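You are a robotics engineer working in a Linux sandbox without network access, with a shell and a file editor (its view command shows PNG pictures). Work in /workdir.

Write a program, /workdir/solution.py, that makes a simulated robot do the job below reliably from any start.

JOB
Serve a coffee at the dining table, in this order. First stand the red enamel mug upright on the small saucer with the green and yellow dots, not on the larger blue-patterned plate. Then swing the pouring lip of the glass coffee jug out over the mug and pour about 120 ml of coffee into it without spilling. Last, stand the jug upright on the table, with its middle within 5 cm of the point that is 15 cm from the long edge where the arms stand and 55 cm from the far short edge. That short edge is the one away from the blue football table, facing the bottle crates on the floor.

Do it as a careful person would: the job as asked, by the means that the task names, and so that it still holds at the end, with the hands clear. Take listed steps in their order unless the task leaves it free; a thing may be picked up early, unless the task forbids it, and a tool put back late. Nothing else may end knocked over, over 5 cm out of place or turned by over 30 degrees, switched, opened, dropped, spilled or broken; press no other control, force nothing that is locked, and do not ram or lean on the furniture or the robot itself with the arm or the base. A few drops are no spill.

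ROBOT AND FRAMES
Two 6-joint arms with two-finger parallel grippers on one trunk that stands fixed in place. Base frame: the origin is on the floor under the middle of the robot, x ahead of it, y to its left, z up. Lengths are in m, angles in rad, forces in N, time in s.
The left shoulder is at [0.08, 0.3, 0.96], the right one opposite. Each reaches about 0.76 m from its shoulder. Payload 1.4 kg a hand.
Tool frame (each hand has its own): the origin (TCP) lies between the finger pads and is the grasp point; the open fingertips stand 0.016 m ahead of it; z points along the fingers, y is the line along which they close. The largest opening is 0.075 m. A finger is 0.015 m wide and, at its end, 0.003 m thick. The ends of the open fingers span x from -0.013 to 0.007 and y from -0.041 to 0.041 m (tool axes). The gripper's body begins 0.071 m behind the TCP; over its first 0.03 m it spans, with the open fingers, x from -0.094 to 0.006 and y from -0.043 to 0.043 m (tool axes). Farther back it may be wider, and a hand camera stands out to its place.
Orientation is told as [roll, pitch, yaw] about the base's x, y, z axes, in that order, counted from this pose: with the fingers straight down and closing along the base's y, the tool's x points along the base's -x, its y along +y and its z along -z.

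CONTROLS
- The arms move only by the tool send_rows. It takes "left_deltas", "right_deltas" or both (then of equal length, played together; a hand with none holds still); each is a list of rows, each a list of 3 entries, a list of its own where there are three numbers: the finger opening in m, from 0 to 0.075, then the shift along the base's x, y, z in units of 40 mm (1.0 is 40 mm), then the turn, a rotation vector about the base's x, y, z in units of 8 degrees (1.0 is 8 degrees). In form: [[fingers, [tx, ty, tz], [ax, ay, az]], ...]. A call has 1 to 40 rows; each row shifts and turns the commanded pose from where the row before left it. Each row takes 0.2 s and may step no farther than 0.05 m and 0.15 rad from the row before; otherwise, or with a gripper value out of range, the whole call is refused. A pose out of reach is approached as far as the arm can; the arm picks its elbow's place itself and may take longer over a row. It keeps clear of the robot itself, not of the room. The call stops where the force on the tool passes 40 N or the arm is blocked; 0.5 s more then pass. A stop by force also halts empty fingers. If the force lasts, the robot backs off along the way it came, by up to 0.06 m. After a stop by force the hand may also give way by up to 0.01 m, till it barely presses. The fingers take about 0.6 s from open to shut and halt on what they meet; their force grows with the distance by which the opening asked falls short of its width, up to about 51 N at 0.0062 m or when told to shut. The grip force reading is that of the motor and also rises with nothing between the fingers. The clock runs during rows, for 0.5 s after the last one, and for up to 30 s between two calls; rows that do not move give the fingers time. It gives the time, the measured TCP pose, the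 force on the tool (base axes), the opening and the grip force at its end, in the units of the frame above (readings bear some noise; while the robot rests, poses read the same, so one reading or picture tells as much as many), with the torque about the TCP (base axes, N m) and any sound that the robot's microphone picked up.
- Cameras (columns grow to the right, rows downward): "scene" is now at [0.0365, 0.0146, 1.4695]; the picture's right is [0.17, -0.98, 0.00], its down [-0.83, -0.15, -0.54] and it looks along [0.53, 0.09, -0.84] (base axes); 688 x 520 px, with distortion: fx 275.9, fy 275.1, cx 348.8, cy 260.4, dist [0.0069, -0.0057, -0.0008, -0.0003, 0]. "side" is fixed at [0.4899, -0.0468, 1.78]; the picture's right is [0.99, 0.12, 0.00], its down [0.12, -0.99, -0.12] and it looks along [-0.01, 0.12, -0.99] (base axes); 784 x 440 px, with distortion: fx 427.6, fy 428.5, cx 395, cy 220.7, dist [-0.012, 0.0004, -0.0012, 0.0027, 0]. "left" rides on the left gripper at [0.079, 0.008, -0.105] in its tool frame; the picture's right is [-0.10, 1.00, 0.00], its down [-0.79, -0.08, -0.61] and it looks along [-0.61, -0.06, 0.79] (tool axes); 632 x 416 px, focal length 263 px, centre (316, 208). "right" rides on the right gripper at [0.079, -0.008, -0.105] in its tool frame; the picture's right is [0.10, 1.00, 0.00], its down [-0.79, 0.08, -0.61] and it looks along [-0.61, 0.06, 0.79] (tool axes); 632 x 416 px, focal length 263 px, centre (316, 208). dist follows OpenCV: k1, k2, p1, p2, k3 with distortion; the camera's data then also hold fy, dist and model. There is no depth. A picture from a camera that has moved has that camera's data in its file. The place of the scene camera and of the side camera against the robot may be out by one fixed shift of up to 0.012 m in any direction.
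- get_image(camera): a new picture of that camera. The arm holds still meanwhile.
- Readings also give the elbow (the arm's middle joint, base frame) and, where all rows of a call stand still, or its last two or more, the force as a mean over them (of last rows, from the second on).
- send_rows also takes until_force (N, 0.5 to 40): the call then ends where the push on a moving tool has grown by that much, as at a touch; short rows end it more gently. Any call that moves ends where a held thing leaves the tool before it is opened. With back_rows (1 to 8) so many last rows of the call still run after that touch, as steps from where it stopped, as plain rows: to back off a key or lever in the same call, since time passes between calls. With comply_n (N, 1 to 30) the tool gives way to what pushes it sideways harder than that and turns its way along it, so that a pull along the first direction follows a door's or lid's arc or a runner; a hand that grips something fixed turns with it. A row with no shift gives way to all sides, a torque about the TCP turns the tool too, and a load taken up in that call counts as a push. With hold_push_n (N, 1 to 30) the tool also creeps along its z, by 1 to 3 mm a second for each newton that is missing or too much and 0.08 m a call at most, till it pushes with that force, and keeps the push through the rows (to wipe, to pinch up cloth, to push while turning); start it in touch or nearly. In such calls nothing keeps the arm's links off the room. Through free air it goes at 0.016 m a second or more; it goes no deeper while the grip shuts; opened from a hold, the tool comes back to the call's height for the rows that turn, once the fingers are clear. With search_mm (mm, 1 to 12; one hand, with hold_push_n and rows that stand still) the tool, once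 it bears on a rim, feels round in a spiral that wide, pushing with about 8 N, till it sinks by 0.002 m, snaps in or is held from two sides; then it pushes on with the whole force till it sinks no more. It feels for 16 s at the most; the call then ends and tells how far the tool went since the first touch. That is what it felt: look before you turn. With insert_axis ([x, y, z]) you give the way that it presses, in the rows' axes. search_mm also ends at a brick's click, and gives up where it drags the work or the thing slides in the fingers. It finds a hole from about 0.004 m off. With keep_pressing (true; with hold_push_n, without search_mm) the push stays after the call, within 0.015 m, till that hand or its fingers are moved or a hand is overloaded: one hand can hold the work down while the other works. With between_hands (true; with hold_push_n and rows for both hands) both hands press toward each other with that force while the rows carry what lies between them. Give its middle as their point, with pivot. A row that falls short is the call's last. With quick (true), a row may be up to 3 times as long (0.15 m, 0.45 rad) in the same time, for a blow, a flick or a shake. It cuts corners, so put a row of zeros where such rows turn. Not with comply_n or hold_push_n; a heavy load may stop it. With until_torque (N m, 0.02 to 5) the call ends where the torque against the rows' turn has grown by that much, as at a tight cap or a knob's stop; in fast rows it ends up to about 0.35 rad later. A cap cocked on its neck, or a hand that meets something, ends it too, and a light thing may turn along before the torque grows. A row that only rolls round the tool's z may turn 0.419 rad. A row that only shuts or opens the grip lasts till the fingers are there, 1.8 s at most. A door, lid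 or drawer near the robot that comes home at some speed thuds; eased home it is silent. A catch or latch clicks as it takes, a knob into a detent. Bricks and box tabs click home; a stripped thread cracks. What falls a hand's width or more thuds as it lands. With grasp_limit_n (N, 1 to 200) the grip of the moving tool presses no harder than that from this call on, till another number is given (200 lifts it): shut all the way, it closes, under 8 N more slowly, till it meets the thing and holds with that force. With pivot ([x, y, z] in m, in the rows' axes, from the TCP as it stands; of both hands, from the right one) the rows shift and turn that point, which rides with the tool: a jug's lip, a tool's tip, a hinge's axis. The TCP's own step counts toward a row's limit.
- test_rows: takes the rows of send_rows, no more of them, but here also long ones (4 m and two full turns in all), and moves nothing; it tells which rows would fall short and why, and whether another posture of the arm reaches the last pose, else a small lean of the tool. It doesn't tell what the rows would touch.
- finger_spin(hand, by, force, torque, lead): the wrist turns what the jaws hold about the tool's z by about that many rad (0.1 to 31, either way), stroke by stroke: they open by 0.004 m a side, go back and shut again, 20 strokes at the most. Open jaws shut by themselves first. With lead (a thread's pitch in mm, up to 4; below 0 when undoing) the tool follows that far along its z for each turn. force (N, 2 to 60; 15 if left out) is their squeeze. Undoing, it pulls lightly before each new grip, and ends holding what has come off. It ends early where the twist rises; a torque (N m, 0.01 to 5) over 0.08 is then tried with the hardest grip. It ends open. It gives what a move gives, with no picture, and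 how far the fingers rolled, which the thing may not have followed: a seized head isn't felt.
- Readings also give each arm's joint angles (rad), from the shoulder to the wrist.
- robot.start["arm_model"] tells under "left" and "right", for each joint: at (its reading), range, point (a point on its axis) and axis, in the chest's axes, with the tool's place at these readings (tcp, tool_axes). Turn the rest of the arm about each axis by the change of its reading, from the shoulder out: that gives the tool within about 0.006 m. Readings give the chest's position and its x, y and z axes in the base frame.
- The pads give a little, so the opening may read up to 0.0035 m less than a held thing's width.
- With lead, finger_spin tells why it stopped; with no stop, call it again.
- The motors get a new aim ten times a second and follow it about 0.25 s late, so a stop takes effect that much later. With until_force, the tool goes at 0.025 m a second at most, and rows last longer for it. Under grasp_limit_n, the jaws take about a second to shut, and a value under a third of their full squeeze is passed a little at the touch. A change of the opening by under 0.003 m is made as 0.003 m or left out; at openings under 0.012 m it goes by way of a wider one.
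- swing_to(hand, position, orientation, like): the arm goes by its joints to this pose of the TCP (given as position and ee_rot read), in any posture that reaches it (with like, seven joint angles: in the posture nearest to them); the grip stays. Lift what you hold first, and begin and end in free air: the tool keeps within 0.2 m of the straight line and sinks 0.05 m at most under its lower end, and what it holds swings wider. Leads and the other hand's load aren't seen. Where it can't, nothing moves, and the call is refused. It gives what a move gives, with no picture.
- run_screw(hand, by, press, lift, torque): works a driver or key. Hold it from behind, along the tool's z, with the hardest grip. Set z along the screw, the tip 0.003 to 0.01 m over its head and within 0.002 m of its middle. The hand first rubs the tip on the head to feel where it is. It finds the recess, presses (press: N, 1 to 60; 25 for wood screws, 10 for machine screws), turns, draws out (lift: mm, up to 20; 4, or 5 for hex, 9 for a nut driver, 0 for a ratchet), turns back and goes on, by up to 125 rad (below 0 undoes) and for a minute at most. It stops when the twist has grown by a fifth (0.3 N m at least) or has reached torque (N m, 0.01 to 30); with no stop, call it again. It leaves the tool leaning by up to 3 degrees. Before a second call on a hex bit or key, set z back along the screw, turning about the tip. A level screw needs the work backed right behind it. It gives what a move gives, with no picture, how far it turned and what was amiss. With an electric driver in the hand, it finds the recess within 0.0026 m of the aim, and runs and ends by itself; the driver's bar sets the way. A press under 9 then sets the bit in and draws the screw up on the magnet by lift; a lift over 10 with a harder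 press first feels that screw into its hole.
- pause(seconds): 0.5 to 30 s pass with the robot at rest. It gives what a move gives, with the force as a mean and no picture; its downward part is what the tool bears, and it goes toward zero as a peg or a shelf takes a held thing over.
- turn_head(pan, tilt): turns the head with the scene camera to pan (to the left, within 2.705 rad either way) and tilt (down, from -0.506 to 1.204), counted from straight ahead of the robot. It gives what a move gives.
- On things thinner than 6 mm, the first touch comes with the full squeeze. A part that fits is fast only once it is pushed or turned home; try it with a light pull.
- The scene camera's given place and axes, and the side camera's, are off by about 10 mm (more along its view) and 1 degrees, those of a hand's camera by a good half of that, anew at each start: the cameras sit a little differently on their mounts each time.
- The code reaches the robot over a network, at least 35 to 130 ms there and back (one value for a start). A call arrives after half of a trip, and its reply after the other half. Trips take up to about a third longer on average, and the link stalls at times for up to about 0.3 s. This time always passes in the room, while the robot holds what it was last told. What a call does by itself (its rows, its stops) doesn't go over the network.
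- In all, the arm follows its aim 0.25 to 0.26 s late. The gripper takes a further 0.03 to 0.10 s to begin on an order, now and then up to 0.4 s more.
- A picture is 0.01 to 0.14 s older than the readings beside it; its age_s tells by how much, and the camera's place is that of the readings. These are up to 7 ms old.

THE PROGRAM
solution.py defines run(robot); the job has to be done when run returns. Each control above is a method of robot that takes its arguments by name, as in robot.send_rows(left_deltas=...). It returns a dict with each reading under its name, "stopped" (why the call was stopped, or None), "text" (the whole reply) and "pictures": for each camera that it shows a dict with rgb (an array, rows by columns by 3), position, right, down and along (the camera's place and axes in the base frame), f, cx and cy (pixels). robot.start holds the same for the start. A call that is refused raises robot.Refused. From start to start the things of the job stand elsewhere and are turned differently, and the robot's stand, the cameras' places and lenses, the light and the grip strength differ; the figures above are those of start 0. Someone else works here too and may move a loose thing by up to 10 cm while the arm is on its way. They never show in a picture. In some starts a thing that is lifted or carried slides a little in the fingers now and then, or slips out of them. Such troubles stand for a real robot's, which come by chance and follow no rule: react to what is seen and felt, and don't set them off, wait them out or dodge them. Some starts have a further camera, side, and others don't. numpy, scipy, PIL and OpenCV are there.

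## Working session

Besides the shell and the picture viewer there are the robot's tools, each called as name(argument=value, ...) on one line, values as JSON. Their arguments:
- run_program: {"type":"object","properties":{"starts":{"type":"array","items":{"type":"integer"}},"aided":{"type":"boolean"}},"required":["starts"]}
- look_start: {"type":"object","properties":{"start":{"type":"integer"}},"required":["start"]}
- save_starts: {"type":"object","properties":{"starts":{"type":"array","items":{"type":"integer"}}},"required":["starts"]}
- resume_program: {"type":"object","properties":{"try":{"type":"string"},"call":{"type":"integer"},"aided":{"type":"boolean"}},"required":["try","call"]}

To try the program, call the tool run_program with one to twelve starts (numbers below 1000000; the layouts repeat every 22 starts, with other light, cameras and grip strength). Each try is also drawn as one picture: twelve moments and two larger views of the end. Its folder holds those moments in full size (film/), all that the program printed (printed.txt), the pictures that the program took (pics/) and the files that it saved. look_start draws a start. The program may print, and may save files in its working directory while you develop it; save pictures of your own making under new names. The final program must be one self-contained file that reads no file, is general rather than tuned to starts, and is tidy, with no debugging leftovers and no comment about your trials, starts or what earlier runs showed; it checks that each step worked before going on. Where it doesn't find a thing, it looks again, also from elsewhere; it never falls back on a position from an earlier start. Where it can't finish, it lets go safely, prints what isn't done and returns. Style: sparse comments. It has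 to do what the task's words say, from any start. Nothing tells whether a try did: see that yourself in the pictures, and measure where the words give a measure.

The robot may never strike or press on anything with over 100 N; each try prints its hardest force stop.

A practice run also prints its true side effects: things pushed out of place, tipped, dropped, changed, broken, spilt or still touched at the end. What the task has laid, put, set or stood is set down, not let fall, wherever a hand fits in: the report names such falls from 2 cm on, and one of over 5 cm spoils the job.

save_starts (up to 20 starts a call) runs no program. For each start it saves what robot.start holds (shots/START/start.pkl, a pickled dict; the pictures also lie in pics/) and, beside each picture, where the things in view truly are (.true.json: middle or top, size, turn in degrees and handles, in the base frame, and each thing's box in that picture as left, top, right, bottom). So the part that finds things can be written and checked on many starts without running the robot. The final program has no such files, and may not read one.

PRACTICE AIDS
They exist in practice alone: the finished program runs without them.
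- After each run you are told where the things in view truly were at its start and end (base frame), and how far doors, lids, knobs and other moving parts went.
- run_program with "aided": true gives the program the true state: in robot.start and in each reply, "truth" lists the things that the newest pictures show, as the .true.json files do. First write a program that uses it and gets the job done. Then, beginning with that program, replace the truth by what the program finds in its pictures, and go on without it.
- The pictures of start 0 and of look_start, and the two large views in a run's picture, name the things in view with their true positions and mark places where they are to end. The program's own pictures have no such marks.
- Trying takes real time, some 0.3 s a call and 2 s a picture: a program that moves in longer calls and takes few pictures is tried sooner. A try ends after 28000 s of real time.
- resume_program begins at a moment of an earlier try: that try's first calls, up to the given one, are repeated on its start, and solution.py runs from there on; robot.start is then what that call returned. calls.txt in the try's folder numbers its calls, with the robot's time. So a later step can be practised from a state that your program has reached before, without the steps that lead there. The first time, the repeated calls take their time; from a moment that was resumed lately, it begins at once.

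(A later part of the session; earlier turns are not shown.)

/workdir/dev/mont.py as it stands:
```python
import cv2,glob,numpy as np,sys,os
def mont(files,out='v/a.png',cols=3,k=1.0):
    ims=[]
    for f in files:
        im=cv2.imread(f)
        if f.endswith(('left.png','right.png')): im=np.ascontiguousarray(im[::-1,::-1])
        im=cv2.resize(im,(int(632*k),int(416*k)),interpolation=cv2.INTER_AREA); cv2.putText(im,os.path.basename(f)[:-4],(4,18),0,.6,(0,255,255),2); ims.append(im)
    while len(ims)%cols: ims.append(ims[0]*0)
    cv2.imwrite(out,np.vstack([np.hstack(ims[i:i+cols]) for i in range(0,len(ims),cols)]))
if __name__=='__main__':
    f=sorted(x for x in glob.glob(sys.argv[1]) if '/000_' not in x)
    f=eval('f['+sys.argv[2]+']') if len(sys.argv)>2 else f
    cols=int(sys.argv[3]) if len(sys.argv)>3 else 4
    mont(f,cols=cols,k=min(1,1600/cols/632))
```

```bash
cd /workdir && cat src/e_plan.py dev/hook.py
```

```text
# ---------------------------------------------------------------- planning
# An ease is 1 well within reach and clear of everything, and below 0 where a pose cannot be had.

HEAD_POLE = np.array([[0, 0, z, 0.07] for z in np.arange(0.9, 1.6, 0.1)])
TRUNK_FRONT = 0.22
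HOPELESS = 50
PROGRESS = np.linspace(0, 1, 11)
STAND_OFF = 0.085
READY_TILT = rad(25)


def strain(ease):
    return 9 * (1 - np.clip(ease, -1, 1)) ** 3 + HOPELESS * (ease < 0)


class Room:
    """The space left by the table, the job's things, the arms, and all else on the table that is not wood."""

    def __init__(self, rig, table, view, things):
        self.rig, self.table, self.things = rig, table, things
        for thing in things:
            view.cover_balls(thing.pose.place(thing.balls) + [0, 0, 0, 0.014])
        r, g, b = tones(view, table)
        foreign = np.float32(cv2.blur(np.hypot((g - 0.55 * r - 0.45 * b) / 0.08, (r - b) / 0.22), (3, 3)) > 1)
        foreign = cv2.morphologyEx(foreign, cv2.MORPH_OPEN, np.ones((3, 3)))
        self.corner = np.r_[-TABLE_HALF - 0.1, 0]
        cells = self.corner + 0.01 * np.moveaxis(np.indices((105, 165, 30)), 0, -1)
        solid = (probe(view, foreign, table(cells)) > 0.5) & (abs(cells) < [*TABLE_HALF - 0.03, 0.16]).all(-1)
        solid[..., 0] = binary_opening(solid[..., 0], np.ones((2, 2))) & (table(cells[:, :, 0])[..., 0] > TRUNK_FRONT)
        self.distances = 0.01 * distance_transform_edt(~np.logical_and.accumulate(solid, 2))

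    def clearance(self, balls, skip=(), extra=HEAD_POLE):
        cells = np.moveaxis(self.table.inverse(balls[..., :3]) - self.corner, -1, 0) / 0.01
        clutter = map_coordinates(self.distances, cells, order=1, mode="nearest") - balls[..., 3]
        known = [thing.pose.place(thing.balls) for thing in self.things if thing not in skip]
        return np.minimum(clutter.min(-1), gap(balls, np.vstack([*known, extra])))

    def arm_clearance(self, arm, poses, skip=()):
        balls, other = arm_balls(arm.hand, poses), self.rig.other(arm)
        local = self.table.inverse(balls[..., :3])
        outside = np.concatenate([abs(local[..., :2]) - TABLE_HALF, local[..., 2:]], -1).clip(0)
        robot = np.vstack([HEAD_POLE, arm_balls(other.hand, other.pose)])
        return np.minimum((norm(outside) - balls[..., 3]).min(-1), self.clearance(balls, skip, robot))

    def ease(self, arm, poses, skip=(), load=NO_LOAD):
        reach = np.minimum(slack(arm.hand, poses), slack(arm.hand, braced(arm.hand, poses, load)))
        return np.minimum(reach / 0.2, self.arm_clearance(arm, poses, skip) / 0.03).clip(max=1) * arm.trust(poses)

    def elbow_room(self, thing, poses, skip=()):
        """How far a thing stays from all others and from the table's edges."""
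        inside = (TABLE_HALF - abs(self.table.inverse(poses.p)[..., :2])).min(-1) - 0.04
        return np.minimum(self.clearance(poses.place(thing.balls), (thing, *skip)), inside)

    def squeeze(self, thing, routes, skip=()):
        """The cost of routes that pass nearer to something than they begin and end."""
        room = self.elbow_room(thing, routes, skip)
        wanted = np.minimum(np.minimum(room[..., :1], room[..., -1:]), 0.03)
        return 150 * (wanted - room).clip(0).max(-1)


def backed_off(grip, distance=STAND_OFF):
    """On the way to a grip, along the middle line of the wedge-shaped fingers."""
    return grip @ Pose([-min(0.36 * distance, 0.018), 0, -distance])


def free_way(room, arm, goal):
    """Poses along a swing of the joints, bent as little as keeps the arm clear."""
    first, last = (joints_for(arm.hand, pose)[0] for pose in (arm.aim, goal))
    t = np.linspace(0, 1, 21)[:, None]
    bends = np.stack(combinations((0, -0.25, -0.5, 0.25), (0, -0.12, -0.25, -0.5, -0.8), (0, -0.2, 0.3, 0.6),
                                  (0, 0.4), [0], [0]), 1)
    angles = first + t * (last - first) + sin(pi * t) * bends[:, None]
    poses = chain(arm.hand, angles)[0]
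    clear = room.arm_clearance(arm, poses)
    gone = np.pad(norm(np.diff(poses.p, axis=1)).cumsum(1), ((0, 0), (1, 0)))
    wanted = np.minimum(np.minimum(clear[:, :1] + 0.3 * gone, clear[:, -1:] + 0.3 * (gone[:, -1:] - gone)), 0.05)
    limits = np.minimum(angles - np.maximum(JOINT_LOW, [-3, -3, 0.35, -3, -3, -3]), JOINT_HIGH - angles).min(-1)
    cost = 100 * (wanted - clear).clip(0).max(1) + norm(bends) + HOPELESS * (limits[:, 1:-1].min(1) < 0)
    return [*poses[cost.argmin(), 1:-1], goal]


def routes_from(start, places, turns, bows):
    """Routes of an upright thing, each bowed out of the straight line."""
    line_to = start.p + PROGRESS[:, None] * (places - start.p)[..., None, :]
    return upright(line_to + sin(pi * PROGRESS)[:, None] * bows[:, None], start.yaw + np.outer(turns, PROGRESS))


def bowed_routes(room, thing, places, turns, costs, skip=()):
    """The cheapest routes of a thing to any of these places and turns."""
    i, bow = combinations(np.arange(len(turns)), (0, -0.04, -0.08, 0.04))
    routes = routes_from(thing.pose, (places + 0 * level(turns))[i], turns[i], along(room.table.R[:, 0], bow))
    costs = costs[i] + 8 * abs(bow) + room.squeeze(thing, routes + thing.lift * Z, skip)
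    best = np.argsort(costs)[:24]
    return routes[best], costs[best]


Stroke = namedtuple("Stroke", "cost arm grip route whole")


def plan_stroke(room, thing, routes, costs):
    """The pinch on the rim that takes a thing farthest along one of its routes."""
    side, dip, angle = combinations((-1, 1), rad([42, 50, 58, 68]), rad(np.arange(0, 360, 10)))
    grips = Pose(thing.pinch[0] * level(angle + side * pi / 2) + thing.pinch[1] * Z,
                 turn(level(angle), side * thing.lean) @ pointing(angle, dip))
    short = np.where(PROGRESS < 1, 1.5 + 5 * (1 - PROGRESS) + HOPELESS * (room.elbow_room(thing, routes) < 0.015), 0)
    short[:, 0] = HOPELESS
    strokes = []
    for arm in room.rig.arms:
        tools = thing.pose @ grips
        first = np.min([room.ease(arm, tools, [thing]), room.ease(arm, backed_off(tools), [thing]),
                        gap(grips.place(HAND_BALLS), thing.balls[2:]) / 0.012], 0)
        fit = np.argsort(strain(first))[:70]
        held = grips[fit][:, None]
        ease = room.ease(arm, routes[:, None] @ held + thing.lift / 2 * Z, [thing], Load(thing.weight, held.inverse(MIDDLE)))
        ease = np.minimum(np.minimum.accumulate(ease, -1), first[fit, None])
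        cost = (costs[:, None] + short)[:, None] + strain(ease) + 3 * (dip[fit, None] - rad(54)) ** 2
        route, grip, end = np.unravel_index(cost.argmin(), cost.shape)
        strokes.append(Stroke(cost.min(), arm, held[grip, 0], routes[route, :end + 1], PROGRESS[end] == 1))
    best = min(strokes, key=lambda stroke: stroke.cost)
    if best.cost >= HOPELESS:
        raise Trouble(f"no hand can move the {thing.name} by its rim")
    return best


def plan_watch(room, arm, target, wanted, busy, blockers, lowest, facing=None):
    """A pose from which this hand's camera sees the wanted points, clear of the busy balls; and its cost."""
    yaw, elevation, distance, aside, roll = combinations(
        bearing(arm.hand, target) + rad(np.arange(-90, 91, 10)), lowest + rad([0, 6, 12]), (0.25, 0.3, 0.35, 0.41),
        (-0.45, 0, 0.45), rad([-75, -50, -25, 0, 25, 50, 75]))
    sight = Pose(target, pointing(yaw, elevation, roll)).back(distance)
    poses = sight @ Pose(R=turn(X, aside) @ turn(Y, rad(15))) @ Pose(-arm.mount.p)
    cost = 5 * (distance - 0.25) + 0.6 * abs(aside) + 0.3 * abs(roll) + (elevation - lowest)
    if facing is not None:
        cost += 4 * (abs(wrap(yaw - facing)) - rad(55)).clip(0) ** 2 + HOPELESS * (abs(wrap(yaw - facing)) > rad(95))
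    cost += strain(np.minimum(slack(arm.hand, poses) / 0.15, room.clearance(arm_balls(arm.hand, poses)) / 0.04))
    keep = np.argsort(cost)[:800]
    poses, sight, cost = poses[keep], sight[keep], cost[keep]
    cost += strain((gap(arm_balls(arm.hand, poses), busy) - 0.03) / 0.07) + strain(arm.trust(poses))
    cost += 6 * (1 - arm.lens.shows(arm.lens.project(poses.inverse[:, None](wanted))).mean(1))
    cost += 60 * (-gap(sight.place(np.outer(np.arange(0.03, 0.2, 0.03), [0, 0, 1, 0.15])), blockers)).clip(0)
    return poses[cost.argmin()], cost.min()


def handle_grip(hand, dip):
    """Fingers above and below the handle's top bar, from the side that faces the robot."""
    axes = turn(X, dip) @ pointing(-pi / 2, 0, -pi / 2) @ turn(Y, rad(-27))
    return as_right(hand, Pose([-0.0845, 0, ROD_Z], axes).back(-0.024))


def pouring(rim, azimuth, tilt):
    """The jug's pose with its lip over the mug, as low as its belly allows."""
    height = np.interp(tilt, rad([25, 40, 48, 55, 65, 75]), [0.125, 0.078, 0.063, 0.055, 0.046, 0.041])
    return Pose(rim + along(Z, height) - 0.008 * level(azimuth), turn(Z, azimuth) @ turn(Y, tilt)) @ Pose(-JUG_LIP)


def lowest_of_rim(jug):
    return jug(JUG_LIP * Z) + JUG_LIP[0] * unit(jug.up[2] * jug.up - Z)


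def pour_costs(room, arm, jug, rim, grip, azimuths):
    """The arm stalls where it has to rest with too much sag, so that counts as well."""
    tools = pouring(rim, azimuths[:, None], np.r_[READY_TILT, rad([40, 55, 68, 78])]) @ grip
    load = Load(jug.weight, grip.inverse(MIDDLE))
    sag = norm(braced(arm.hand, tools, load).p - tools.p)[:, :3].max(1)
    return strain(np.minimum(room.ease(arm, tools, [jug], load).min(1), (0.073 - sag) / 0.014))


def watch_pour(room, arm, jug, rim, grip, azimuth):
    jugs = pouring(rim, azimuth, np.r_[READY_TILT, rad([45, 60, 76])])
    hands = arm_balls(arm.hand, jugs @ grip)
    busy = np.concatenate([hands, jugs.place(jug.balls)], 1).reshape(-1, 4)
    wanted = np.vstack([rim + ring(0.05, 0, 12), jugs[1](ring(0.05, 0.094)), jugs[1](ring(0.05, 0.02))])
    return plan_watch(room, room.rig.other(arm), rim, wanted, busy, hands[1], rad(47), azimuth + pi)


Pour = namedtuple("Pour", "cost arm grip azimuth")


def plan_pour(room, jug, rim):
    """Which hand pours, with which grip and toward where, so that the other can watch."""
    options = []
    for arm in room.rig.arms:
        azimuths = -SIDE[arm.hand] * rad(np.arange(0, 150, 6))
        for dip in rad([0, 8, 16]):
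            grip = handle_grip(arm.hand, dip)
            costs = pour_costs(room, arm, jug, rim, grip, azimuths) + 2.5 * (arm.hand == "left") - dip
            options += [Pour(cost, arm, grip, azimuth) for cost, azimuth in zip(costs, azimuths) if cost < HOPELESS]
    best = Pour(HOPELESS, None, None, None)
    for option in sorted(options, key=lambda option: option.cost)[:24]:
        if option.cost + 1 < best.cost:
            cost = option.cost + watch_pour(room, option.arm, jug, rim, option.grip, option.azimuth)[1]
            best = option._replace(cost=cost) if cost < best.cost else best
    if not best.arm:
        raise Trouble("neither hand can pour where the mug stands")
    return best


def stand_costs(room, arm, jug, grip, stands):
    """The cost of taking the jug up, or setting it down, by its handle at these poses."""
    tools, load = stands @ grip, Load(jug.weight, grip.inverse(MIDDLE))
    return strain(np.min([room.ease(arm, backed_off(tools), [jug]), room.ease(arm, tools, [jug], load),
                          room.ease(arm, tools + 0.08 * Z, [jug], load)], 0))


def free_stands(room, jug, place):
    """Poses for the jug at and around a place, and how cramped each one is."""
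    x, y, yaw = combinations(np.arange(-4, 5) * 0.03, np.arange(-8, 9) * 0.04, rad(np.arange(-180, 180, 10)))
    stands = upright(place + np.c_[x, y, 0 * x] @ room.table.R.T, yaw)
    spare = room.elbow_room(jug, stands)
    return stands[spare > 0.005], 60 * (0.035 - spare[spare > 0.005]).clip(0)


def plan_carry(room, arm, jug, grip, stand, ready):
    """The jug's poses from over its stand to where it is ready to pour, and their cost."""
    rise, bow, hop = combinations((0.05, 0.09, 0.13), (0, -0.05, 0.05), (0, 0.04))
    routes = routes_from(stand, ready.p, wrap(ready.yaw - stand.yaw) + 0 * bow, along(room.table.R[:, 0], bow) + along(Z, hop))
    routes = (routes + along(Z, np.outer(rise, 1 - PROGRESS))) @ Pose(R=turn(Y, ready.tilt * PROGRESS ** 3))
    ease = room.ease(arm, routes @ grip, [jug], Load(jug.weight, grip.inverse(MIDDLE))).min(1)
    cost = strain(ease) + room.squeeze(jug, routes) + 6 * (rise + abs(bow) + hop)
    return routes[cost.argmin()], cost.min()

import pickle as _pk, time as _time, traceback as _tb, sys as _sys, builtins as _bi
np.set_printoptions(precision=3,suppress=True,linewidth=200)
class Spy:
    def __init__(s,robot):
        s._r=robot; s.start=robot.start; s.Refused=robot.Refused; s.log=[('start',dict(robot.start))]; s.T={}; s.t=0; s._note(robot.start)
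    def _note(s,r):
        s.t=r.get('time',s.t)
        for t in r.get('truth',[]) or []: s.T[t['name']]=t
    def __getattr__(s,n):
        f=getattr(s._r,n)
        def g(**k):
            r=f(**k); d=dict(r); d['args']=k; s.log.append(('pic' if n=='get_image' else n,d)); s._note(r)
            odd=[(key[:5],str(r[key])[:110]) for key in r if ('reach' in key or 'sound' in key or key=='stopped') and r[key]]
            if odd: _p('!!',odd)
            return r
        return g
_S=None; _L=[]; _POUR=[]
def _p(*a): _L.append(' '.join(map(str,('[%d %.0fs]'%(len(_S.log)-1,_S.t),*a))))
def print(*a): _p('>>>',*a); _bi.print('[%d]'%(len(_S.log)-1),*a)
def _D(x): return int(round(np.degrees(x)))
def _PS(p): return '(%.3f %.3f %.3f y%d t%d)'%(*p.p,_D(p.yaw),_D(p.tilt))
def _mm(v): return np.round(np.asarray(v)*1000).astype(int)
def _wrap(cls,name,after=None,before=None):
    f=getattr(cls,name) if cls else globals()[name]
    def g(*a,**k):
        if before: before(*a,**k)
        r=f(*a,**k)
        if after: after(r,*a,**k)
        return r
    setattr(cls,name,g) if cls else globals().__setitem__(name,g)
_Q=[0]; _SEEN={}; _J=[None]
_wrap(None,'fit_near',lambda r,*a,**k:_Q.__setitem__(0,r.quality))
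_wrap(None,'fit_mount',lambda r,h,p:_p('mount',h,'q%.2f'%r.quality))
_wrap(None,'find_table',lambda r,v:_p('table',_PS(r.pose),'q%.2f'%r.quality))
_wrap(Job,'survey',lambda r,j:(_J.__setitem__(0,j),_p('survey',*[t.name+_PS(t.pose) for t in j.things],'goal',j.table(JUG_GOAL)[:2],'onset %.1f'%np.degrees(j.onset))))
def _true(n):
    t=_S.T[n]
    if n=='coffee jug': return Pose(t['centre'],turn(Z,rad(t['yaw']+90))@turn(Y,rad(t['tilt'])))@Pose([0.0275,0,-0.0525])
    return upright([*t['centre'][:2],t['foot_top_z'][0]],rad(t['yaw']))@Pose([-0.0185*(n=='enamel mug'),0,0])
_see=see
def see(v,t,o,g,w):
    try: r=_see(v,t,o,g,w)
    except Trouble: _p('  see FAIL',t.name,'q%.2f'%_Q[0]); raise
    _SEEN[t.name]=r
    if t.name=='jug' and o is jug_body:
        x='true %s tilt %s'%(_mm(_true('coffee jug')(JUG_LIP)-_true('enamel mug')(MUG_TOP*Z)),_S.T['coffee jug']['tilt']) if 'coffee jug' in _S.T else ''
        _p('  lip q%.2f'%_Q[0],_mm(lowest_of_rim(r)-_SEEN['mug'].p-MUG_TOP*Z),'tilt %.1f'%np.degrees(r.tilt),'guess %.1f'%np.degrees(g.tilt),x)
    else: _p('  see',t.name,'q%.2f'%_Q[0],_mm(r.p-g.p),'y%d'%_D(wrap(r.yaw-g.yaw)),'t%.1f'%np.degrees(r.tilt),*([_mm(_SEEN['mug'].p-r(SEAT))] if t.name=='saucer' else []))
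    return r
_wrap(Job,'take',lambda r,j,a,t,g,*x:_p('took',t.name,a.hand,'w',a.width,'off',_mm(r[1].p-g.p),np.round(np.degrees(turn_vector(r[1].R@g.R.T)))))
_wrap(Job,'shift',None,lambda j,t,s,*x:_p('shift',t.name,s.arm.hand,'cost %.1f'%s.cost,'dip',_D(np.arcsin(-s.grip.up[2])),'head',_D(heading((t.pose@s.grip).up)),'->',_PS(s.route[-1]),s.whole))
_wrap(Job,'carry',lambda r,j,a,*x,**k:_p('carried',a.hand,'w',a.width,'err',_mm(a.pose.p-a.aim.p),np.round(np.degrees(step(a.aim,a.pose)[1])),'gap',_mm(norm(a.pose.p-a.command.p)),'F',j.rig.state[a.hand+'_contact_force']))
_wrap(Job,'in_hand',lambda r,j,a,h:_p('in hand q%.2f w'%_Q[0],a.width,_mm(r.p-h.p),np.round(np.degrees(turn_vector(r.R@h.R.T)))))
_wrap(None,'plan_pour',lambda r,*a:_p('plan',r.arm.hand,'cost %.1f'%r.cost,'az',_D(r.azimuth),'dip',_D(np.arcsin(-r.grip.up[2]))))
_wrap(None,'coffee_in_mug',lambda r,*a:_p('  ml %.1f'%r))
def _dose(j,a,h,az,rest,amount):
    _POUR.append(round(j.poured))
    _p('dose',np.round(amount),'had %.1f'%j.poured,'onset %.1f'%np.degrees(j.onset),'rest %.1f'%np.degrees(rest),'felt %.1f'%np.degrees((a.pose@h.inverse).tilt),'seen %.1f'%np.degrees(_SEEN['jug'].tilt),'true',_S.T.get('coffee jug',{}).get('tilt'),'w',a.width,'gap',_mm(norm(a.pose.p-a.command.p)))
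_wrap(Job,'dose',None,_dose)
_run=run
def run(robot):
    global _S
    _S=Spy(robot); t0=_time.process_time()
    try: _run(_S)
    except Exception: _tb.print_exc(file=_sys.stdout)
    finally:
        _pk.dump(_S.log,open('log.pkl','wb')); print('END cpu %.0f'%(_time.process_time()-t0),'ml',_POUR,_J[0] and round(_J[0].poured)); open('trace.txt','w').write('\n'.join(_L)+'\n')
```

```bash
cd /workdir && cat src/b_view.py src/c_things.py
```

```text
# ---------------------------------------------------------------- pictures and outlines

class View:
    """A picture with its camera's pose; `covered` marks what the camera's own hand hides."""

    def __init__(self, picture):
        self.focal = np.array([picture["f"], picture.get("fy", picture["f"])])
        self.centre = np.array([picture["cx"], picture["cy"]])
        rgb = np.ascontiguousarray(picture["rgb"])
        if picture.get("dist") is not None:
            lens = np.array([[self.focal[0], 0, self.centre[0]], [0, self.focal[1], self.centre[1]], Z])
            rgb = cv2.undistort(rgb, lens, np.asarray(picture["dist"], float))
        self.rgb = cv2.GaussianBlur(rgb.astype(np.float32), (0, 0), 0.6)
        axes = np.array([picture["right"], picture["down"], picture["along"]]).T
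        self.pose = Pose(picture["position"], turn(turn_vector(axes)))
        self.covered = np.ones(rgb.shape[:2], np.uint8)
        self.covered[3:-3, 3:-3] = 0

    def project(self, points):
        q = (points - self.pose.p) @ self.pose.R
        return q[..., :2] / np.maximum(q[..., 2:], 0.01) * self.focal + self.centre

    def ray(self, pixels):
        q = (np.asarray(pixels) - self.centre) / self.focal
        return q @ self.pose.R[:, :2].T + self.pose.up

    def colours(self, pixels, image=None):
        grid = pixels.reshape(len(pixels), -1, 2).astype(np.float32)
        image = self.rgb if image is None else image
        found = cv2.remap(image, grid, None, cv2.INTER_LINEAR, borderMode=cv2.BORDER_REPLICATE)
        return found.reshape(pixels.shape[:-1] + image.shape[2:])

    def shows(self, pixels):
        u, v = np.moveaxis(np.clip(np.rint(pixels), 0, np.array(self.covered.shape[::-1]) - 1).astype(int), -1, 0)
        return self.covered[v, u] == 0

    def cover(self, points):
        hull = cv2.convexHull(np.clip(self.project(points), -3000, 3000).astype(np.int32))
        cv2.fillConvexPoly(self.covered, hull, 1)
        cv2.polylines(self.covered, [hull], True, 1, 5)

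    def cover_balls(self, balls):
        for centre, radius in zip(balls[:, :3], balls[:, 3]):
            if dot(centre - self.pose.p, self.pose.up) > radius:
                facing = between(Z, centre - self.pose.p)
                self.cover(centre + ring(radius, 0, 12) @ facing.T)


# An outline is an array of samples: point, tangent, inward direction, and the colour
# weights under which the inside is the brighter side.
DARK = (-1.0, 0.0, 0.0)
SOOTY = (-0.15, -0.25, -0.6)
RED = (0.3, -1.0, 0.0)
COOL = (-0.6, 0.2, 0.7)


def stroke(points, tangents, inward, tint):
    return np.stack(np.broadcast_arrays(points, tangents, inward, np.array(tint)), 1)


def line(a, b, count):
    a, b = np.array(a, float), np.array(b, float)
    return a + (np.arange(count)[:, None] + 0.5) / count * (b - a), np.tile(unit(b - a), (count, 1))


def arc(radius, z, middle, half, count):
    angles = middle + half * (2 * (np.arange(count) + 0.5) / count - 1)
    return radius * level(angles) + z * Z, level(angles + pi / 2)


def ring(radius, z, count=8):
    return arc(radius, z, 0, pi, count)[0]


def tube(axis, tangents, radius, eye, tint):
    """Both flanks of a rod as seen from the eye."""
    sight = eye - axis
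    square = sight - tangents * (sight * tangents).sum(1)[:, None]
    k = np.minimum(radius / norm(square), 0.9)[:, None]
    across, toward = unit(np.cross(tangents, square)), unit(square)
    radius = np.reshape(radius, (-1, 1))
    flanks = [s * across * np.sqrt(1 - k * k) + toward * k for s in (1, -1)]
    return np.vstack([stroke(axis + radius * out, tangents, -out, tint) for out in flanks])


Trace = namedtuple("Trace", "points pixels normals tints")


def trace(view, outline, pose):
    """The visible samples of an outline in the picture, with their outward normals."""
    samples = outline(pose.inverse(view.pose.p))
    points = pose(samples[:, 0])
    pixels = view.project(points)
    onward, inward = (view.project(points + 1e-4 * samples[:, i] @ pose.R.T) - pixels for i in (1, 2))
    normals = unit(onward[:, ::-1] * [1, -1])
    normals *= -np.sign((normals * inward).sum(1))[:, None]
    keep = view.shows(pixels)
    return Trace(samples[keep, 0], pixels[keep], normals[keep], samples[keep, 3])


def find_edges(view, seen, reach):
    """For each sample, the best edge along its normal, and how far to trust it."""
    steps = np.arange(-reach - 1.5, reach + 1.6, 0.5)
    spots = seen.pixels[:, None] + steps[:, None] * seen.normals[:, None]
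    aside = seen.normals[:, None, ::-1] * [1, -1]
    rgb = sum(view.colours(spots + s * aside) for s in (-1.2, 0, 1.2)) / 3
    value = (rgb * seen.tints[:, None]).sum(2) / (rgb.mean((1, 2))[:, None] + 25)
    drop, steps = value[:, :-4] - value[:, 4:], steps[2:-2]
    peak = (drop[:, 1:-1] >= drop[:, :-2]) & (drop[:, 1:-1] > drop[:, 2:])
    merit = peak * np.minimum(drop[:, 1:-1], 0.3) * np.exp(-0.4 * (steps[1:-1] / reach) ** 2)
    best, row = merit.argmax(1) + 1, np.arange(len(drop))
    a, b, c = (drop[row, best + i] for i in (-1, 0, 1))
    offset = steps[best] + 0.25 * np.clip((a - c) / np.minimum(a - 2 * b + c, -1e-6), -1, 1)
    return seen.pixels + offset[:, None] * seen.normals, np.clip((merit.max(1) - 0.03) / 0.08, 0, 1)


Fit = namedtuple("Fit", "pose quality")
NO_FIT = Fit(None, 0.0)
CENTRE = 0.06 * Z


def refine(views, outline, guess, spread, reaches=(6, 4, 3, 2, 2), pivot=CENTRE, prior=None):
    """Pull an outline onto the pictures' edges; spread bounds the shift and the turn about the pivot."""
    pose, prior, stiff = guess, prior or guess, 1 / np.asarray(spread) ** 2
    for reach in reaches:
        traces = [(view, trace(view, outline, pose)) for view in views]
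        found = [(view, seen, *find_edges(view, seen, reach)) for view, seen in traces if len(seen.points) > 11]
        if not found:
            return NO_FIT
        for _ in range(4):
            rows, misses, middle = [], [], pose(pivot)
            for view, seen, edges, _ in found:
                points = pose(seen.points)
                q = view.pose.inverse(points)
                scaled = seen.normals * view.focal / q[:, 2:]
                slope = np.c_[scaled, -(scaled * q[:, :2]).sum(1) / q[:, 2]] @ view.pose.R.T
                rows.append(np.c_[slope, np.cross(points - middle, slope)])
                misses.append(((edges - view.project(points)) * seen.normals).sum(1))
            rows, miss, trust = np.vstack(rows), np.concatenate(misses), np.concatenate([f[3] for f in found])
            weight = trust / (1 + (miss / (0.3 * reach)) ** 2)
            drift = np.r_[middle - prior(pivot), turn_vector(pose.R @ prior.R.T)]
            step = np.linalg.solve((rows.T * weight) @ rows + np.diag(stiff), rows.T @ (weight * miss) - stiff * drift)
            pose = pose.turned(turn(step[3:]), middle) + step[:3]
    return Fit(pose, float((trust * np.exp(-0.5 * (miss / 0.9) ** 2)).sum() / (len(miss) + 8)))


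def sweep(view, outline, guess, window, ranges, count, pivot=CENTRE):
    """The likeliest poses near a guess, by sliding its outline over the picture at several ranges."""
    pad, tries = window + 6, []
    image = cv2.copyMakeBorder(cv2.GaussianBlur(view.rgb, (0, 0), 1.0), *[pad] * 4, cv2.BORDER_REPLICATE)
    image /= cv2.blur(image.mean(2), (15, 15))[..., None] + 25
    planes, sight = {}, guess(pivot) - view.pose.p
    for extra in ranges:
        pose = guess + extra * unit(sight)
        seen = trace(view, outline, pose)
        if len(seen.points) < 12:
            continue
        score = np.zeros((2 * window + 1,) * 2, np.float32)
        for pixel, normal, tint in zip(seen.pixels, seen.normals, map(tuple, seen.tints)):
            if tint not in planes:
                planes[tint] = image @ np.float32(tint)
            inner, outer = (planes[tint][v:v + len(score), u:u + len(score)]
                            for u, v in np.rint(pixel + 6 + np.outer([-2, 2], normal)).astype(int))
            score += np.clip(inner - outer, -0.1, 0.25)
        for v, u in np.argwhere((score == cv2.dilate(score, np.ones((7, 7)))) & (score > 0.6 * score.max())):
            aim = view.ray(view.project(pose(pivot)) + [u - window, v - window])
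            moved = pose.turned(between(sight, aim), view.pose.p)
            tries.append((score[v, u] / (len(seen.points) + 8), moved))
    return [pose for _, pose in sorted(tries, key=lambda t: -t[0])[:count]]


def best_of(fits):
    return max(fits, key=lambda fit: fit.quality, default=NO_FIT)


# ---------------------------------------------------------------- the hand in its own camera

def finger_outline(width):
    edges = [((0.0068, 0.0032, 0.0126), (0.0072, 0.0074, -0.0126), 8, -Y),
             ((0.0072, 0.0074, -0.0126), (0.0075, 0.0144, -0.03), 6, -Y),
             ((0.0068, 0.0008, 0.0146), (0.0068, 0.0012, 0.0146), 2, -Z),
             ((0.0048, 0, 0.0146), (-0.0061, 0, 0.0137), 3, Y),
             ((-0.0061, 0, 0.0137), (-0.039, 0.0014, -0.025), 12, Y)]
    one = np.vstack([stroke(*line(a, b, count), inward, DARK) for a, b, count, inward in edges])
    one[:, 0, 1] += width / 2
    both = np.vstack([one, one * [1, -1, 1]])
    return lambda eye: both


def hand_solids(width):
    """Convex pieces of the gripper, in the tool frame."""
    finger = np.array([[0.007, 0, 0.015], [-0.007, 0, 0.015], [0.007, 0.003, 0.015], [0.008, 0, -0.06],
                       [0.008, 0.028, -0.055], [-0.07, 0, -0.06], [-0.07, 0.028, -0.06]]) + width / 2 * Y
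    rail = [[x, y, z] for x in (0.006, -0.09) for y in (-0.07, 0.07) for z in (-0.058, -0.09)]
    return finger, finger * [1, -1, 1], np.array(rail)


def camera_mount(hand):
    right = unit([-0.0977 * SIDE[hand], 0.9952, 0])
    down = unit(np.cross([-0.609, -0.0598 * SIDE[hand], 0.791], right))
    return Pose([0.0793, 0.0078 * SIDE[hand], -0.1044], np.array([right, down, np.cross(right, down)]).T)


def fit_mount(hand, pictures):
    """The camera's true pose on the hand, from pictures of the open fingers."""
    views, outline, stated = [View(picture) for picture in pictures], finger_outline(OPEN), camera_mount(hand)
    for view in views:
        view.pose = stated
    starts = [Pose(pose.p) for view in views
              for pose in sweep(view, outline, Pose(), 45, np.arange(-0.033, 0.034, 0.003), 3, pivot=0 * Z)]
    spread = [0.01] * 3 + [0.007] * 3
    fit = best_of([refine(views, outline, start, spread, pivot=0 * Z, prior=Pose()) for start in starts])
    return Fit(fit.pose and fit.pose.inverse @ stated, fit.quality)


# ---------------------------------------------------------------- the things
# Each has its origin under its middle. The mug's handle points along x, the jug's along -x.

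TABLE_Z = 0.76
TABLE_AHEAD = np.array([0.82, -0.05, TABLE_Z])
TABLE_HALF, TABLE_LEG = np.array([0.42, 0.72]), np.array([0.335, 0.63])
MUG_RIM, MUG_TOP, MUG_BORE, MUG_FLOOR = 0.0394, 0.0783, 0.0365, 0.004
JUG_LIP = np.array([0.046, 0, 0.105])
SEAT, MIDDLE = 0.008 * Z, 0.04 * Z
ROD, ROD_Z, ROD_END = 0.0072, 0.0945, -0.1019


def mug_body(eye):
    facing, wall = heading(eye), line(0.012 * Z, 0.06 * Z, 8)
    return np.vstack([tube(*arc(MUG_RIM, MUG_TOP, facing, pi, 36), 0.0022, eye, DARK),
                      tube(*wall, np.interp(wall[0][:, 2], [0.01, 0.07], [0.0368, 0.0397]), eye, RED),
                      stroke(*arc(0.0376, 0.002, facing, 1.0, 14), Z, RED)])


def mug_handle(eye):
    corners = [(0.048, 0, 0.0615), (0.069, 0, 0.058), (0.072, 0, 0.036), (0.05, 0, 0.022)]
    return np.vstack([tube(*line(a, b, 4), 0.004, eye, RED) for a, b in zip(corners, corners[1:])])


def saucer_body(eye):
    return np.vstack([stroke(*arc(0.078, 0.0225, 0, pi, 48), -level(np.linspace(-pi, pi, 48)), COOL),
                      tube(*arc(0.0475, 0.009, 0, pi, 12), 0.001, eye, DARK)])


def jug_body(eye):
    facing, near = heading(eye), np.arccos(min(0.0502 / np.hypot(*eye[:2]), 1)) - 0.25
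    belly = line(0.01 * Z, 0.04 * Z, 5)
    return np.vstack([stroke(*arc(0.0502, 0.0863, facing, near, 16), Z, SOOTY),
                      stroke(*arc(0.0502, 0.1013, facing, near, 16), -Z, SOOTY),
                      stroke(*arc(0.0502, 0.0863, facing + pi, 1.0, 12), Z, DARK),
                      stroke(*arc(0.0511, 0.1011, facing + pi, 1.2, 16), -Z, DARK),
                      tube(*line(0.0863 * Z, 0.1013 * Z, 2), 0.0502, eye, DARK),
                      tube(*belly, np.interp(belly[0][:, 2], [0.01, 0.04], [0.0488, 0.0559]), eye, DARK),
                      stroke(*arc(0.0457, 0.003, facing, 0.9, 10), Z, DARK)])


def jug_handle(eye):
    x, z = ROD_END + 0.016, ROD_Z - 0.016
    points, tangents = (part[:, [0, 2, 1]] for part in arc(0.016, 0, 0.75 * pi, pi / 4, 4))
    return np.vstack([tube(*line((-0.056, 0, ROD_Z), (x, 0, ROD_Z), 6), ROD, eye, DARK),
                      tube(points + [x, 0, z], tangents, ROD, eye, DARK),
                      tube(*line((ROD_END, 0, z), (ROD_END, 0, 0.029), 8), ROD, eye, DARK)])


# Likenesses take the logarithms of red, green and blue, less those of the table's wood.
def like_wood(r, g, b):
    return soft(abs(g - 0.55 * r - 0.45 * b), 0.06, 0.015) * soft(abs(r - b), 0.7, 0.4) * soft(r, -0.9, -0.5)


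def like_enamel(r, g, b):
    return soft(r - 1.5 * g + 0.5 * b, 0.2, 0.45)


def like_china(r, g, b):
    return soft(b - r, 0.2, 0.4) * soft(b, 0.3, 0.55)


def like_dots(r, g, b):
    return soft(g - 0.45 * r - 0.55 * b, 0.02, 0.1) * soft(g, -0.2, 0.1)


def like_coffee(r, g, b):
    return soft(r, -0.3, -0.8) * soft(r - g, 0.15, 0.0)


class Thing:
    """What a thing looks like, the balls that hold it (body first), and where it was last seen.

    Its wall is pinched at the radius and height `pinch`, where it leans inward by `lean`.
    """
    handle, pose, plain = None, None, 0.5

    def outline(self, eye):
        return np.vstack([self.body(eye), self.handle(eye)]) if self.handle else self.body(eye)


class Mug(Thing):
    name, body, handle = "mug", staticmethod(mug_body), staticmethod(mug_handle)
    weight, lift, pinch, lean = 1.8, 0.045, (0.038, 0.064), rad(-2)
    balls = np.array([[0, 0, 0.025, 0.045], [0, 0, 0.058, 0.045], [0.055, 0, 0.042, 0.028]])
    probes = [(like_enamel, np.vstack([ring(0.028, 0.012), ring(0.028, 0.04), ring(0.025, 0.07)]), 1.0),
              (like_enamel, ring(0.085, 0.04, 12), -1.0)]


class Saucer(Thing):
    name, body, plain = "saucer", staticmethod(saucer_body), 0.38
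    balls = np.array([[*point, 0.025] for point in ring(0.058, 0.005, 10)])
    probes = [(like_china, ring(0.062, 0.016, 16), 0.6), (like_china, ring(0.095, 0.02, 16), -0.8),
              (like_dots, np.vstack([ring(0.012, 0.008, 6), ring(0.024, 0.008), ring(0.037, 0.008, 11)]), 0.6)]


class Jug(Thing):
    name, body, handle = "jug", staticmethod(jug_body), staticmethod(jug_handle)
    weight, lift, pinch, lean = 8.2, 0.015, (0.048, 0.088), rad(13)
    balls = np.array([[0, 0, 0.04, 0.058], [0, 0, 0.075, 0.058], [-0.085, 0, 0.088, 0.026], [-0.1, 0, 0.045, 0.02]])
    probes = [(like_coffee, np.vstack([ring(0.04, 0.012), ring(0.03, 0.03), ring(0.05, 0.094, 12)]), 1.0),
              (like_coffee, ring(0.1, 0.05, 12), -1.0)]


def top_grid(pitch):
    x, y = (np.arange(pitch - half, half, pitch) for half in TABLE_HALF)
    return np.stack(np.broadcast_arrays(x[:, None], y, 0.0), -1).reshape(-1, 3)


def tones(view, table):
    logs, spots = np.log(view.rgb + 8), view.project(table(top_grid(0.03)))
    if view.shows(spots).sum() < 10:
        return np.zeros((3,) + logs.shape[:2], np.float32)
    return np.moveaxis(logs - np.median(view.colours(spots[view.shows(spots)], logs), 0), -1, 0)


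def probe(view, image, points):
    pixels = view.project(points)
    return view.colours(pixels, image) * view.shows(pixels)


def step_strength(inner, outer):
    """How plainly wood gives way to something else, at each of several distances from an edge."""
    return soft(norm(inner - outer), 0.2, 1.2).min(0)


def rough_table(view, tone, wood, colour):
    """The top's direction from its planks; its place from its edges and its two near legs."""
    r, g, b = tone
    cells = np.stack(np.broadcast_arrays(*np.ogrid[-0.7:0.7:0.005, -1.3:1.3:0.005], 0.0), -1)
    middle = cells[70:210, 160:360] + TABLE_AHEAD
    slope = np.gradient(view.colours(view.project(middle), g))
    doubled = (slope[0] + 1j * slope[1]) ** 2 * cv2.erode(probe(view, wood, middle), np.ones((3, 3)))
    frame = upright(TABLE_AHEAD, np.angle((doubled / (abs(doubled) + 0.001)).sum()) / 2)

    pixels = view.project(frame(cells))
    flat, woody, shown = view.colours(pixels, colour), view.colours(pixels, wood), view.shows(pixels)
    score, half = 0, np.rint(TABLE_HALF / 0.005).astype(int)
    for axis, sign in ((0, -1), (0, 1), (1, -1), (1, 1)):
        inner, outer = (np.array([np.roll(flat, s * sign * k, axis) for k in (1, 2, 4)]) for s in (1, -1))
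        edge = step_strength(inner, outer) * np.roll(woody, 4 * sign, axis) * np.roll(shown, -4 * sign, axis)
        length, play = np.ones((2, 2), int)
        length[axis], play[1 - axis] = 2 * half[1 - axis], 7
        side = cv2.blur(cv2.dilate(edge, np.ones(play[::-1])), length.tolist(), borderType=cv2.BORDER_CONSTANT)
        score = score + np.roll(side, -sign * half[axis], axis)
    dark = soft(g, -0.2, -0.9) * soft(r - b, -0.4, -0.2)
    legs = sum(probe(view, dark, frame(cells - depth * Z)) for depth in (0.4, 0.52, 0.64)) / 3
    legs -= np.maximum(np.roll(legs, 30, 1), np.roll(legs, -30, 1))
    for sign in (-1, 1):
        score += 0.5 * np.roll(legs.clip(0), np.rint(TABLE_LEG * [1, sign] / 0.005).astype(int), (0, 1))
    inside = (abs(cells[..., :2]) < [0.28, 0.58]).all(-1)
    return frame @ Pose(cells[inside][score[inside].argmax()])


def find_table(view):
    """The table top as a rectangle of colour steps. It also levels the camera's pose."""
    r, g, b = tone = tones(view, Pose(TABLE_AHEAD))
    wood = cv2.blur(like_wood(r, g, b), (5, 5))
    colour = cv2.medianBlur(np.dstack([(g - 0.55 * r - 0.45 * b) / 0.05, g / 0.2, (r - b) / 0.25]), 3)
    start = rough_table(view, tone, wood, colour)
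    corners = np.r_[TABLE_HALF, 0] * [[-1, -1, 0], [1, -1, 0], [1, 1, 0], [-1, 1, 0], [-1, -1, 0]]
    edge, onward = np.hstack([line(a, b, 50) for a, b in zip(corners, corners[1:])])

    def placed(v):
        table = upright(start.p + v[..., :3] * [1, 1, 0], start.yaw + v[..., 5])
        return table, (table + v[..., :3] * Z).turned(turn(v[..., 3:] * [1, 1, 0]), view.pose.p)

    spread, dice = np.array([0.03, 0.03, 0.012, 0.012, 0.012, 0.025]), np.random.default_rng(0)
    best = spread * dice.normal(size=(40, 6))
    for blur in np.geomspace(0.012, 0.001, 16):
        tries = dice.multivariate_normal(best.mean(0), 1.6 * np.cov(best.T), 240)
        offsets = np.multiply.outer(np.outer([1, -1], blur + np.array([0.003, 0.009, 0.017])), np.cross(Z, onward))
        pixels = view.project(placed(tries)[1][:, None]((edge + offsets)[:, :, None]))
        seen = view.shows(pixels).all((0, 1)) * view.colours(pixels[0, -1], wood)
        steps = np.array([[view.colours(line_of_pixels, colour) for line_of_pixels in side] for side in pixels])
        merit = (step_strength(*steps) * seen).mean(-1)
        best = tries[np.argsort(0.003 * norm(tries / spread) ** 2 - merit)[:40]]
    table, seen = placed(best.mean(0))
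    view.pose = table @ seen.inverse @ view.pose
    return Fit(table, np.median(merit))


def candidates(view, table, thing, count=3):
    """The places on the table whose colours are most like the thing's."""
    places, colours = table(top_grid(0.01)), tones(view, table)
    score = sum(weight * probe(view, like(*colours), places[:, None] + points).mean(1)
                for like, points, weight in thing.probes)
    found = []
    while len(found) < count and score.max() > 0.3:
        best = places[score.argmax()]
        found.append(Fit(Pose(best), score.max()))
        score[norm(places - best) < 0.06] = 0
    return found


def contrast(view, outline, pose):
    seen = trace(view, outline, pose)
    if not len(seen.points):
        return 0.0
    inner, outer = (view.colours(seen.pixels + s * seen.normals) for s in (-1.5, 1.5))
    return np.clip(((inner - outer) * seen.tints).sum(1) / (outer.mean(1) + 25), -0.3, 0.3).sum()


def with_handle(view, thing, pose):
    """The pose turned about its own axis to where the handle shows best."""
    if not thing.handle:
        return pose
    turns = [pose @ upright(0 * Z, yaw) for yaw in rad(np.arange(0, 360, 3))]
    return max(turns, key=lambda turned: contrast(view, thing.handle, turned))


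# How far to search in pixels, the shift and turn to expect, and how often to shake a poor fit loose.
Search = namedtuple("Search", "window spread shakes")
FROM_ABOVE = Search(12, np.array([0.02, 0.02, 0.003, 0.02, 0.02, 0.02]), 0)
FIRST_LOOK = Search(90, np.array([0.03, 0.03, 0.03, 0.06, 0.06, 0.12]), 30)
NEXT_LOOK = Search(22, np.array([0.006, 0.006, 0.006, 0.04, 0.04, 0.04]), 20)


def fit_near(view, outline, guess, search):
    """The best fit near a guess; the farther from it a fit lies, the more it has to show."""
    def judged(start):
        fit = refine([view], outline, start, search.spread, prior=Pose(start.p, guess.R))
        if not fit.pose:
            return fit
        change = np.r_[fit.pose(CENTRE) - guess(CENTRE), turn_vector(fit.pose.R @ guess.R.T)] / search.spread
        return Fit(fit.pose, fit.quality - min(0.015 * change @ change, 0.12))

    starts = sweep(view, outline, guess, search.window, np.arange(-3, 4) * search.window / 4000, 5)
    best, dice = best_of(map(judged, [guess, *starts])), np.random.default_rng(0)
    for _ in range(search.shakes):
        if best.pose and best.quality < 0.58:
            centre, (shift, twist) = best.pose(CENTRE), dice.normal(size=(2, 3))
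            shaken = best.pose.turned(turn(twist * search.spread[3:]), centre) + 0.002 * shift
            best = best_of([best, judged(shaken + 0.04 * dice.normal() * (centre - view.pose.p))])
    return best


def coffee_in_jug(view, pose):
    """The height of the coffee, from the far edge of its surface."""
    def surface(z):
        radius = np.interp(z, [0.01, 0.04, 0.05, 0.086], [0.0488, 0.0559, 0.0555, 0.047])
        return lambda eye: stroke(*arc(radius, z, heading(eye) + pi, 1.1, 30), -Z, DARK)

    heights = np.arange(0.02, 0.075, 0.0005)
    steps = np.array([contrast(view, surface(z), pose) for z in heights])
    return np.average(heights, weights=(steps - 0.7 * steps.max()).clip(1e-9))


def coffee_in_mug(view, pose):
    """The millilitres in the mug, from where the far wall turns from dark to red."""
    heights = np.arange(0.002, 0.07, 0.0005)
    facing = heading(pose.inverse(view.pose.p))
    wall = pose(ring(MUG_BORE, 0, 72)[27:45] @ turn(Z, facing + pi).T + along(Z, heights)[:, None])
    rgb = view.colours(view.project(wall))
    red = np.median(rgb[..., 0] - rgb[..., 1], axis=1)
    steps = red[8:] - red[:-8]
    if steps.max() < 0.4 * red[-40:].mean():
        return 0.0
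    height = np.average(heights[4:-4], weights=(steps - 0.6 * steps.max()).clip(0))
    return max(0.0, 1e6 * pi * MUG_BORE ** 2 * (height - MUG_FLOOR))
```

```bash
cd /workdir && ls runs/030_start12 runs/030_start12/pics | head -80; cat runs/030_start12/trace.txt | head -80; cat runs/030_start12/calls.txt | tail -80 | cut -c1-200
```

```text
runs/030_start12:
calls.txt
film
film.png
log.pkl
pics
printed.txt
solution.py
trace.txt

runs/030_start12/pics:
129_left.json
129_left.png
131_left.json
131_left.png
134_left.json
134_left.png
135_right.json
135_right.png
137_right.json
137_right.png
139_right.json
139_right.png
140_scene.json
140_scene.png
141_scene.json
141_scene.png
143_right.json
143_right.png
148_right.json
148_right.png
151_right.json
151_right.png
153_right.json
153_right.png
155_right.json
155_right.png
159_right.json
159_right.png
160_left.json
160_left.png
161_right.json
161_right.png
170_scene.json
170_scene.png
172_scene.json
172_scene.png
174_scene.json
174_scene.png
176_scene.json
176_scene.png
178_scene.json
178_scene.png
180_scene.json
180_scene.png
182_scene.json
182_scene.png
184_scene.json
184_scene.png
186_scene.json
186_scene.png
188_scene.json
188_scene.png
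190_scene.json
190_scene.png
192_scene.json
192_scene.png
194_scene.json
194_scene.png
196_scene.json
196_scene.png
198_scene.json
198_scene.png
200_scene.json
200_scene.png
202_scene.json
202_scene.png
204_scene.json
204_scene.png
206_scene.json
[5 171s] mount left q0.91
[10 174s] mount right q0.90
[11 174s] table (0.850 -0.137 0.760 y0 t0) q0.45
[12 174s] survey mug(0.550 0.065 0.768 y-153 t0) saucer(0.550 0.069 0.760 y-153 t0) jug(0.661 -0.146 0.760 y24 t0) goal [ 0.581 -0.308] onset 56.6
[12 174s] plan right cost 1.6 az 66 dip 7
[14 182s]   see jug q0.54 [  7 -10 -11] y1 t4.0
[18 187s]   see jug q0.54 [ 1 -2  1] y0 t3.7
[21 190s]   see jug q0.49 [-1  1  0] y1 t3.3
[23 191s]   see jug q0.45 [-1  1  2] y0 t1.4
[25 193s]   see jug q0.42 [-1  0 -1] y2 t3.3
[25 193s] took jug right w 0.0151 off [2 1 0] [-0. -2. -2.]
[26 199s] carried right w 0.0247 err [ 1  0 20] [ 5. -5. -1.] gap 41 F [-0.1, -0.5, -7.4]
[28 204s] in hand q0.22 w 0.0247 [0 0 0] [0. 0. 0.]
[29 204s]   see mug q0.54 [ 18 -13  14] y2 t5.0
[29 204s]   ml 13.3
[29 204s]   see FAIL jug q0.16
[30 204s] in hand q0.25 w 0.0247 [0 0 0] [0. 0. 0.]
[33 219s] carried right w 0.0235 err [ 4  6 70] [ -3. -12.   3.] gap 70 F [-5.2, 0.8, 13.7]
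[35 222s] >>> the jug is not where it was expected
[45 237s] >>> the mug is not to be seen standing on the table
[55 248s] >>> the mug is not to be seen standing on the table
[65 258s] >>> the mug is not to be seen standing on the table
[75 268s] >>> the mug is not to be seen standing on the table
[85 278s] >>> the mug is not to be seen standing on the table
[95 289s] >>> the mug is not to be seen standing on the table
[95 289s] >>> Not done: the coffee is not poured
[95 289s] >>> Not done: the jug is not in its place
[95 289s] >>> END cpu 18 ml [] 13
120 185.9 s send_rows
121 186.9 s send_rows
122 187.0 s get_image
123 188.9 s send_rows
124 189.8 s send_rows
125 189.9 s get_image
126 191.4 s send_rows
127 191.4 s get_image
128 193.3 s send_rows
129 193.4 s get_image
130 199.3 s send_rows
131 203.5 s send_rows
132 203.6 s get_image
133 204.0 s get_image
134 204.8 s get_image
135 206.9 s send_rows
136 211.0 s send_rows
137 218.8 s send_rows
138 220.4 s send_rows
139 222.5 s send_rows
140 228.6 s send_rows
141 228.6 s get_image
142 230.3 s turn_head
143 230.3 s get_image
144 232.3 s turn_head
145 232.3 s get_image
146 234.5 s turn_head
147 234.7 s get_image
148 237.1 s turn_head
149 237.2 s get_image
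150 239.1 s turn_head
151 239.2 s get_image
152 240.8 s turn_head
153 240.9 s get_image
154 242.9 s turn_head
155 242.9 s get_image
156 245.1 s turn_head
157 245.2 s get_image
158 247.5 s turn_head
159 247.5 s get_image
160 249.5 s turn_head
161 249.5 s get_image
162 251.2 s turn_head
163 251.3 s get_image
164 253.2 s turn_head
165 253.3 s get_image
166 255.4 s turn_head
167 255.5 s get_image
168 257.8 s turn_head
169 257.9 s get_image
170 259.8 s turn_head
171 259.9 s get_image
172 261.6 s turn_head
173 261.6 s get_image
174 263.5 s turn_head
175 263.6 s get_image
176 265.8 s turn_head
177 265.8 s get_image
178 268.2 s turn_head
179 268.3 s get_image
180 270.2 s turn_head
181 270.2 s get_image
182 271.9 s turn_head
183 272.0 s get_image
184 273.9 s turn_head
185 273.9 s get_image
186 276.1 s turn_head
187 276.1 s get_image
188 278.4 s turn_head
189 278.5 s get_image
190 280.4 s turn_head
191 280.5 s get_image
192 282.2 s turn_head
193 282.3 s get_image
194 284.2 s turn_head
195 284.3 s get_image
196 286.4 s turn_head
197 286.5 s get_image
198 288.8 s turn_head
199 289.1 s get_image
```

```bash
cd /workdir && cat runs/030_start12/printed.txt | tail -20; cat dev/show.py; ls runs/030_start12/film; ls runs/030_start12/pics | sort -n | head -30
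```

```text
[35] the jug is not where it was expected
[45] the mug is not to be seen standing on the table
[55] the mug is not to be seen standing on the table
[65] the mug is not to be seen standing on the table
[75] the mug is not to be seen standing on the table
[85] the mug is not to be seen standing on the table
[95] the mug is not to be seen standing on the table
[95] Not done: the coffee is not poured
[95] Not done: the jug is not in its place
[95] END cpu 18 ml [] 13
import sys,pickle,glob; sys.path.insert(0,'dev')
from mont import mont
def files(run):
    L=[e for e in pickle.load(open(run+'/log.pkl','rb')) if e[0]!='note']
    fs=sorted(x for x in glob.glob(run+'/pics/*.png') if '/000_' not in x)
    return dict(zip([i for i,e in enumerate(L) if e[0]=='pic'],fs))
out=[]
for a in sys.argv[1:]:
    if a.startswith('runs'): m=files(a)
    else: out.append(m[int(a)])
cols=2 if len(out) in(2,4) else 3 if len(out)<10 else 4
mont(out,cols=cols,k=min(1.1,1600/cols/632))
00_0s.png
01_33s.png
02_88s.png
03_134s.png
04_175s.png
05_235s.png
06_248s.png
07_264s.png
08_270s.png
09_276s.png
10_284s.png
11_289s.png
129_left.json
129_left.png
131_left.json
131_left.png
134_left.json
134_left.png
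135_right.json
135_right.png
137_right.json
137_right.png
139_right.json
139_right.png
140_scene.json
140_scene.png
141_scene.json
141_scene.png
143_right.json
143_right.png
148_right.json
148_right.png
151_right.json
151_right.png
153_right.json
153_right.png
155_right.json
155_right.png
159_right.json
159_right.png
160_left.json
160_left.png
```

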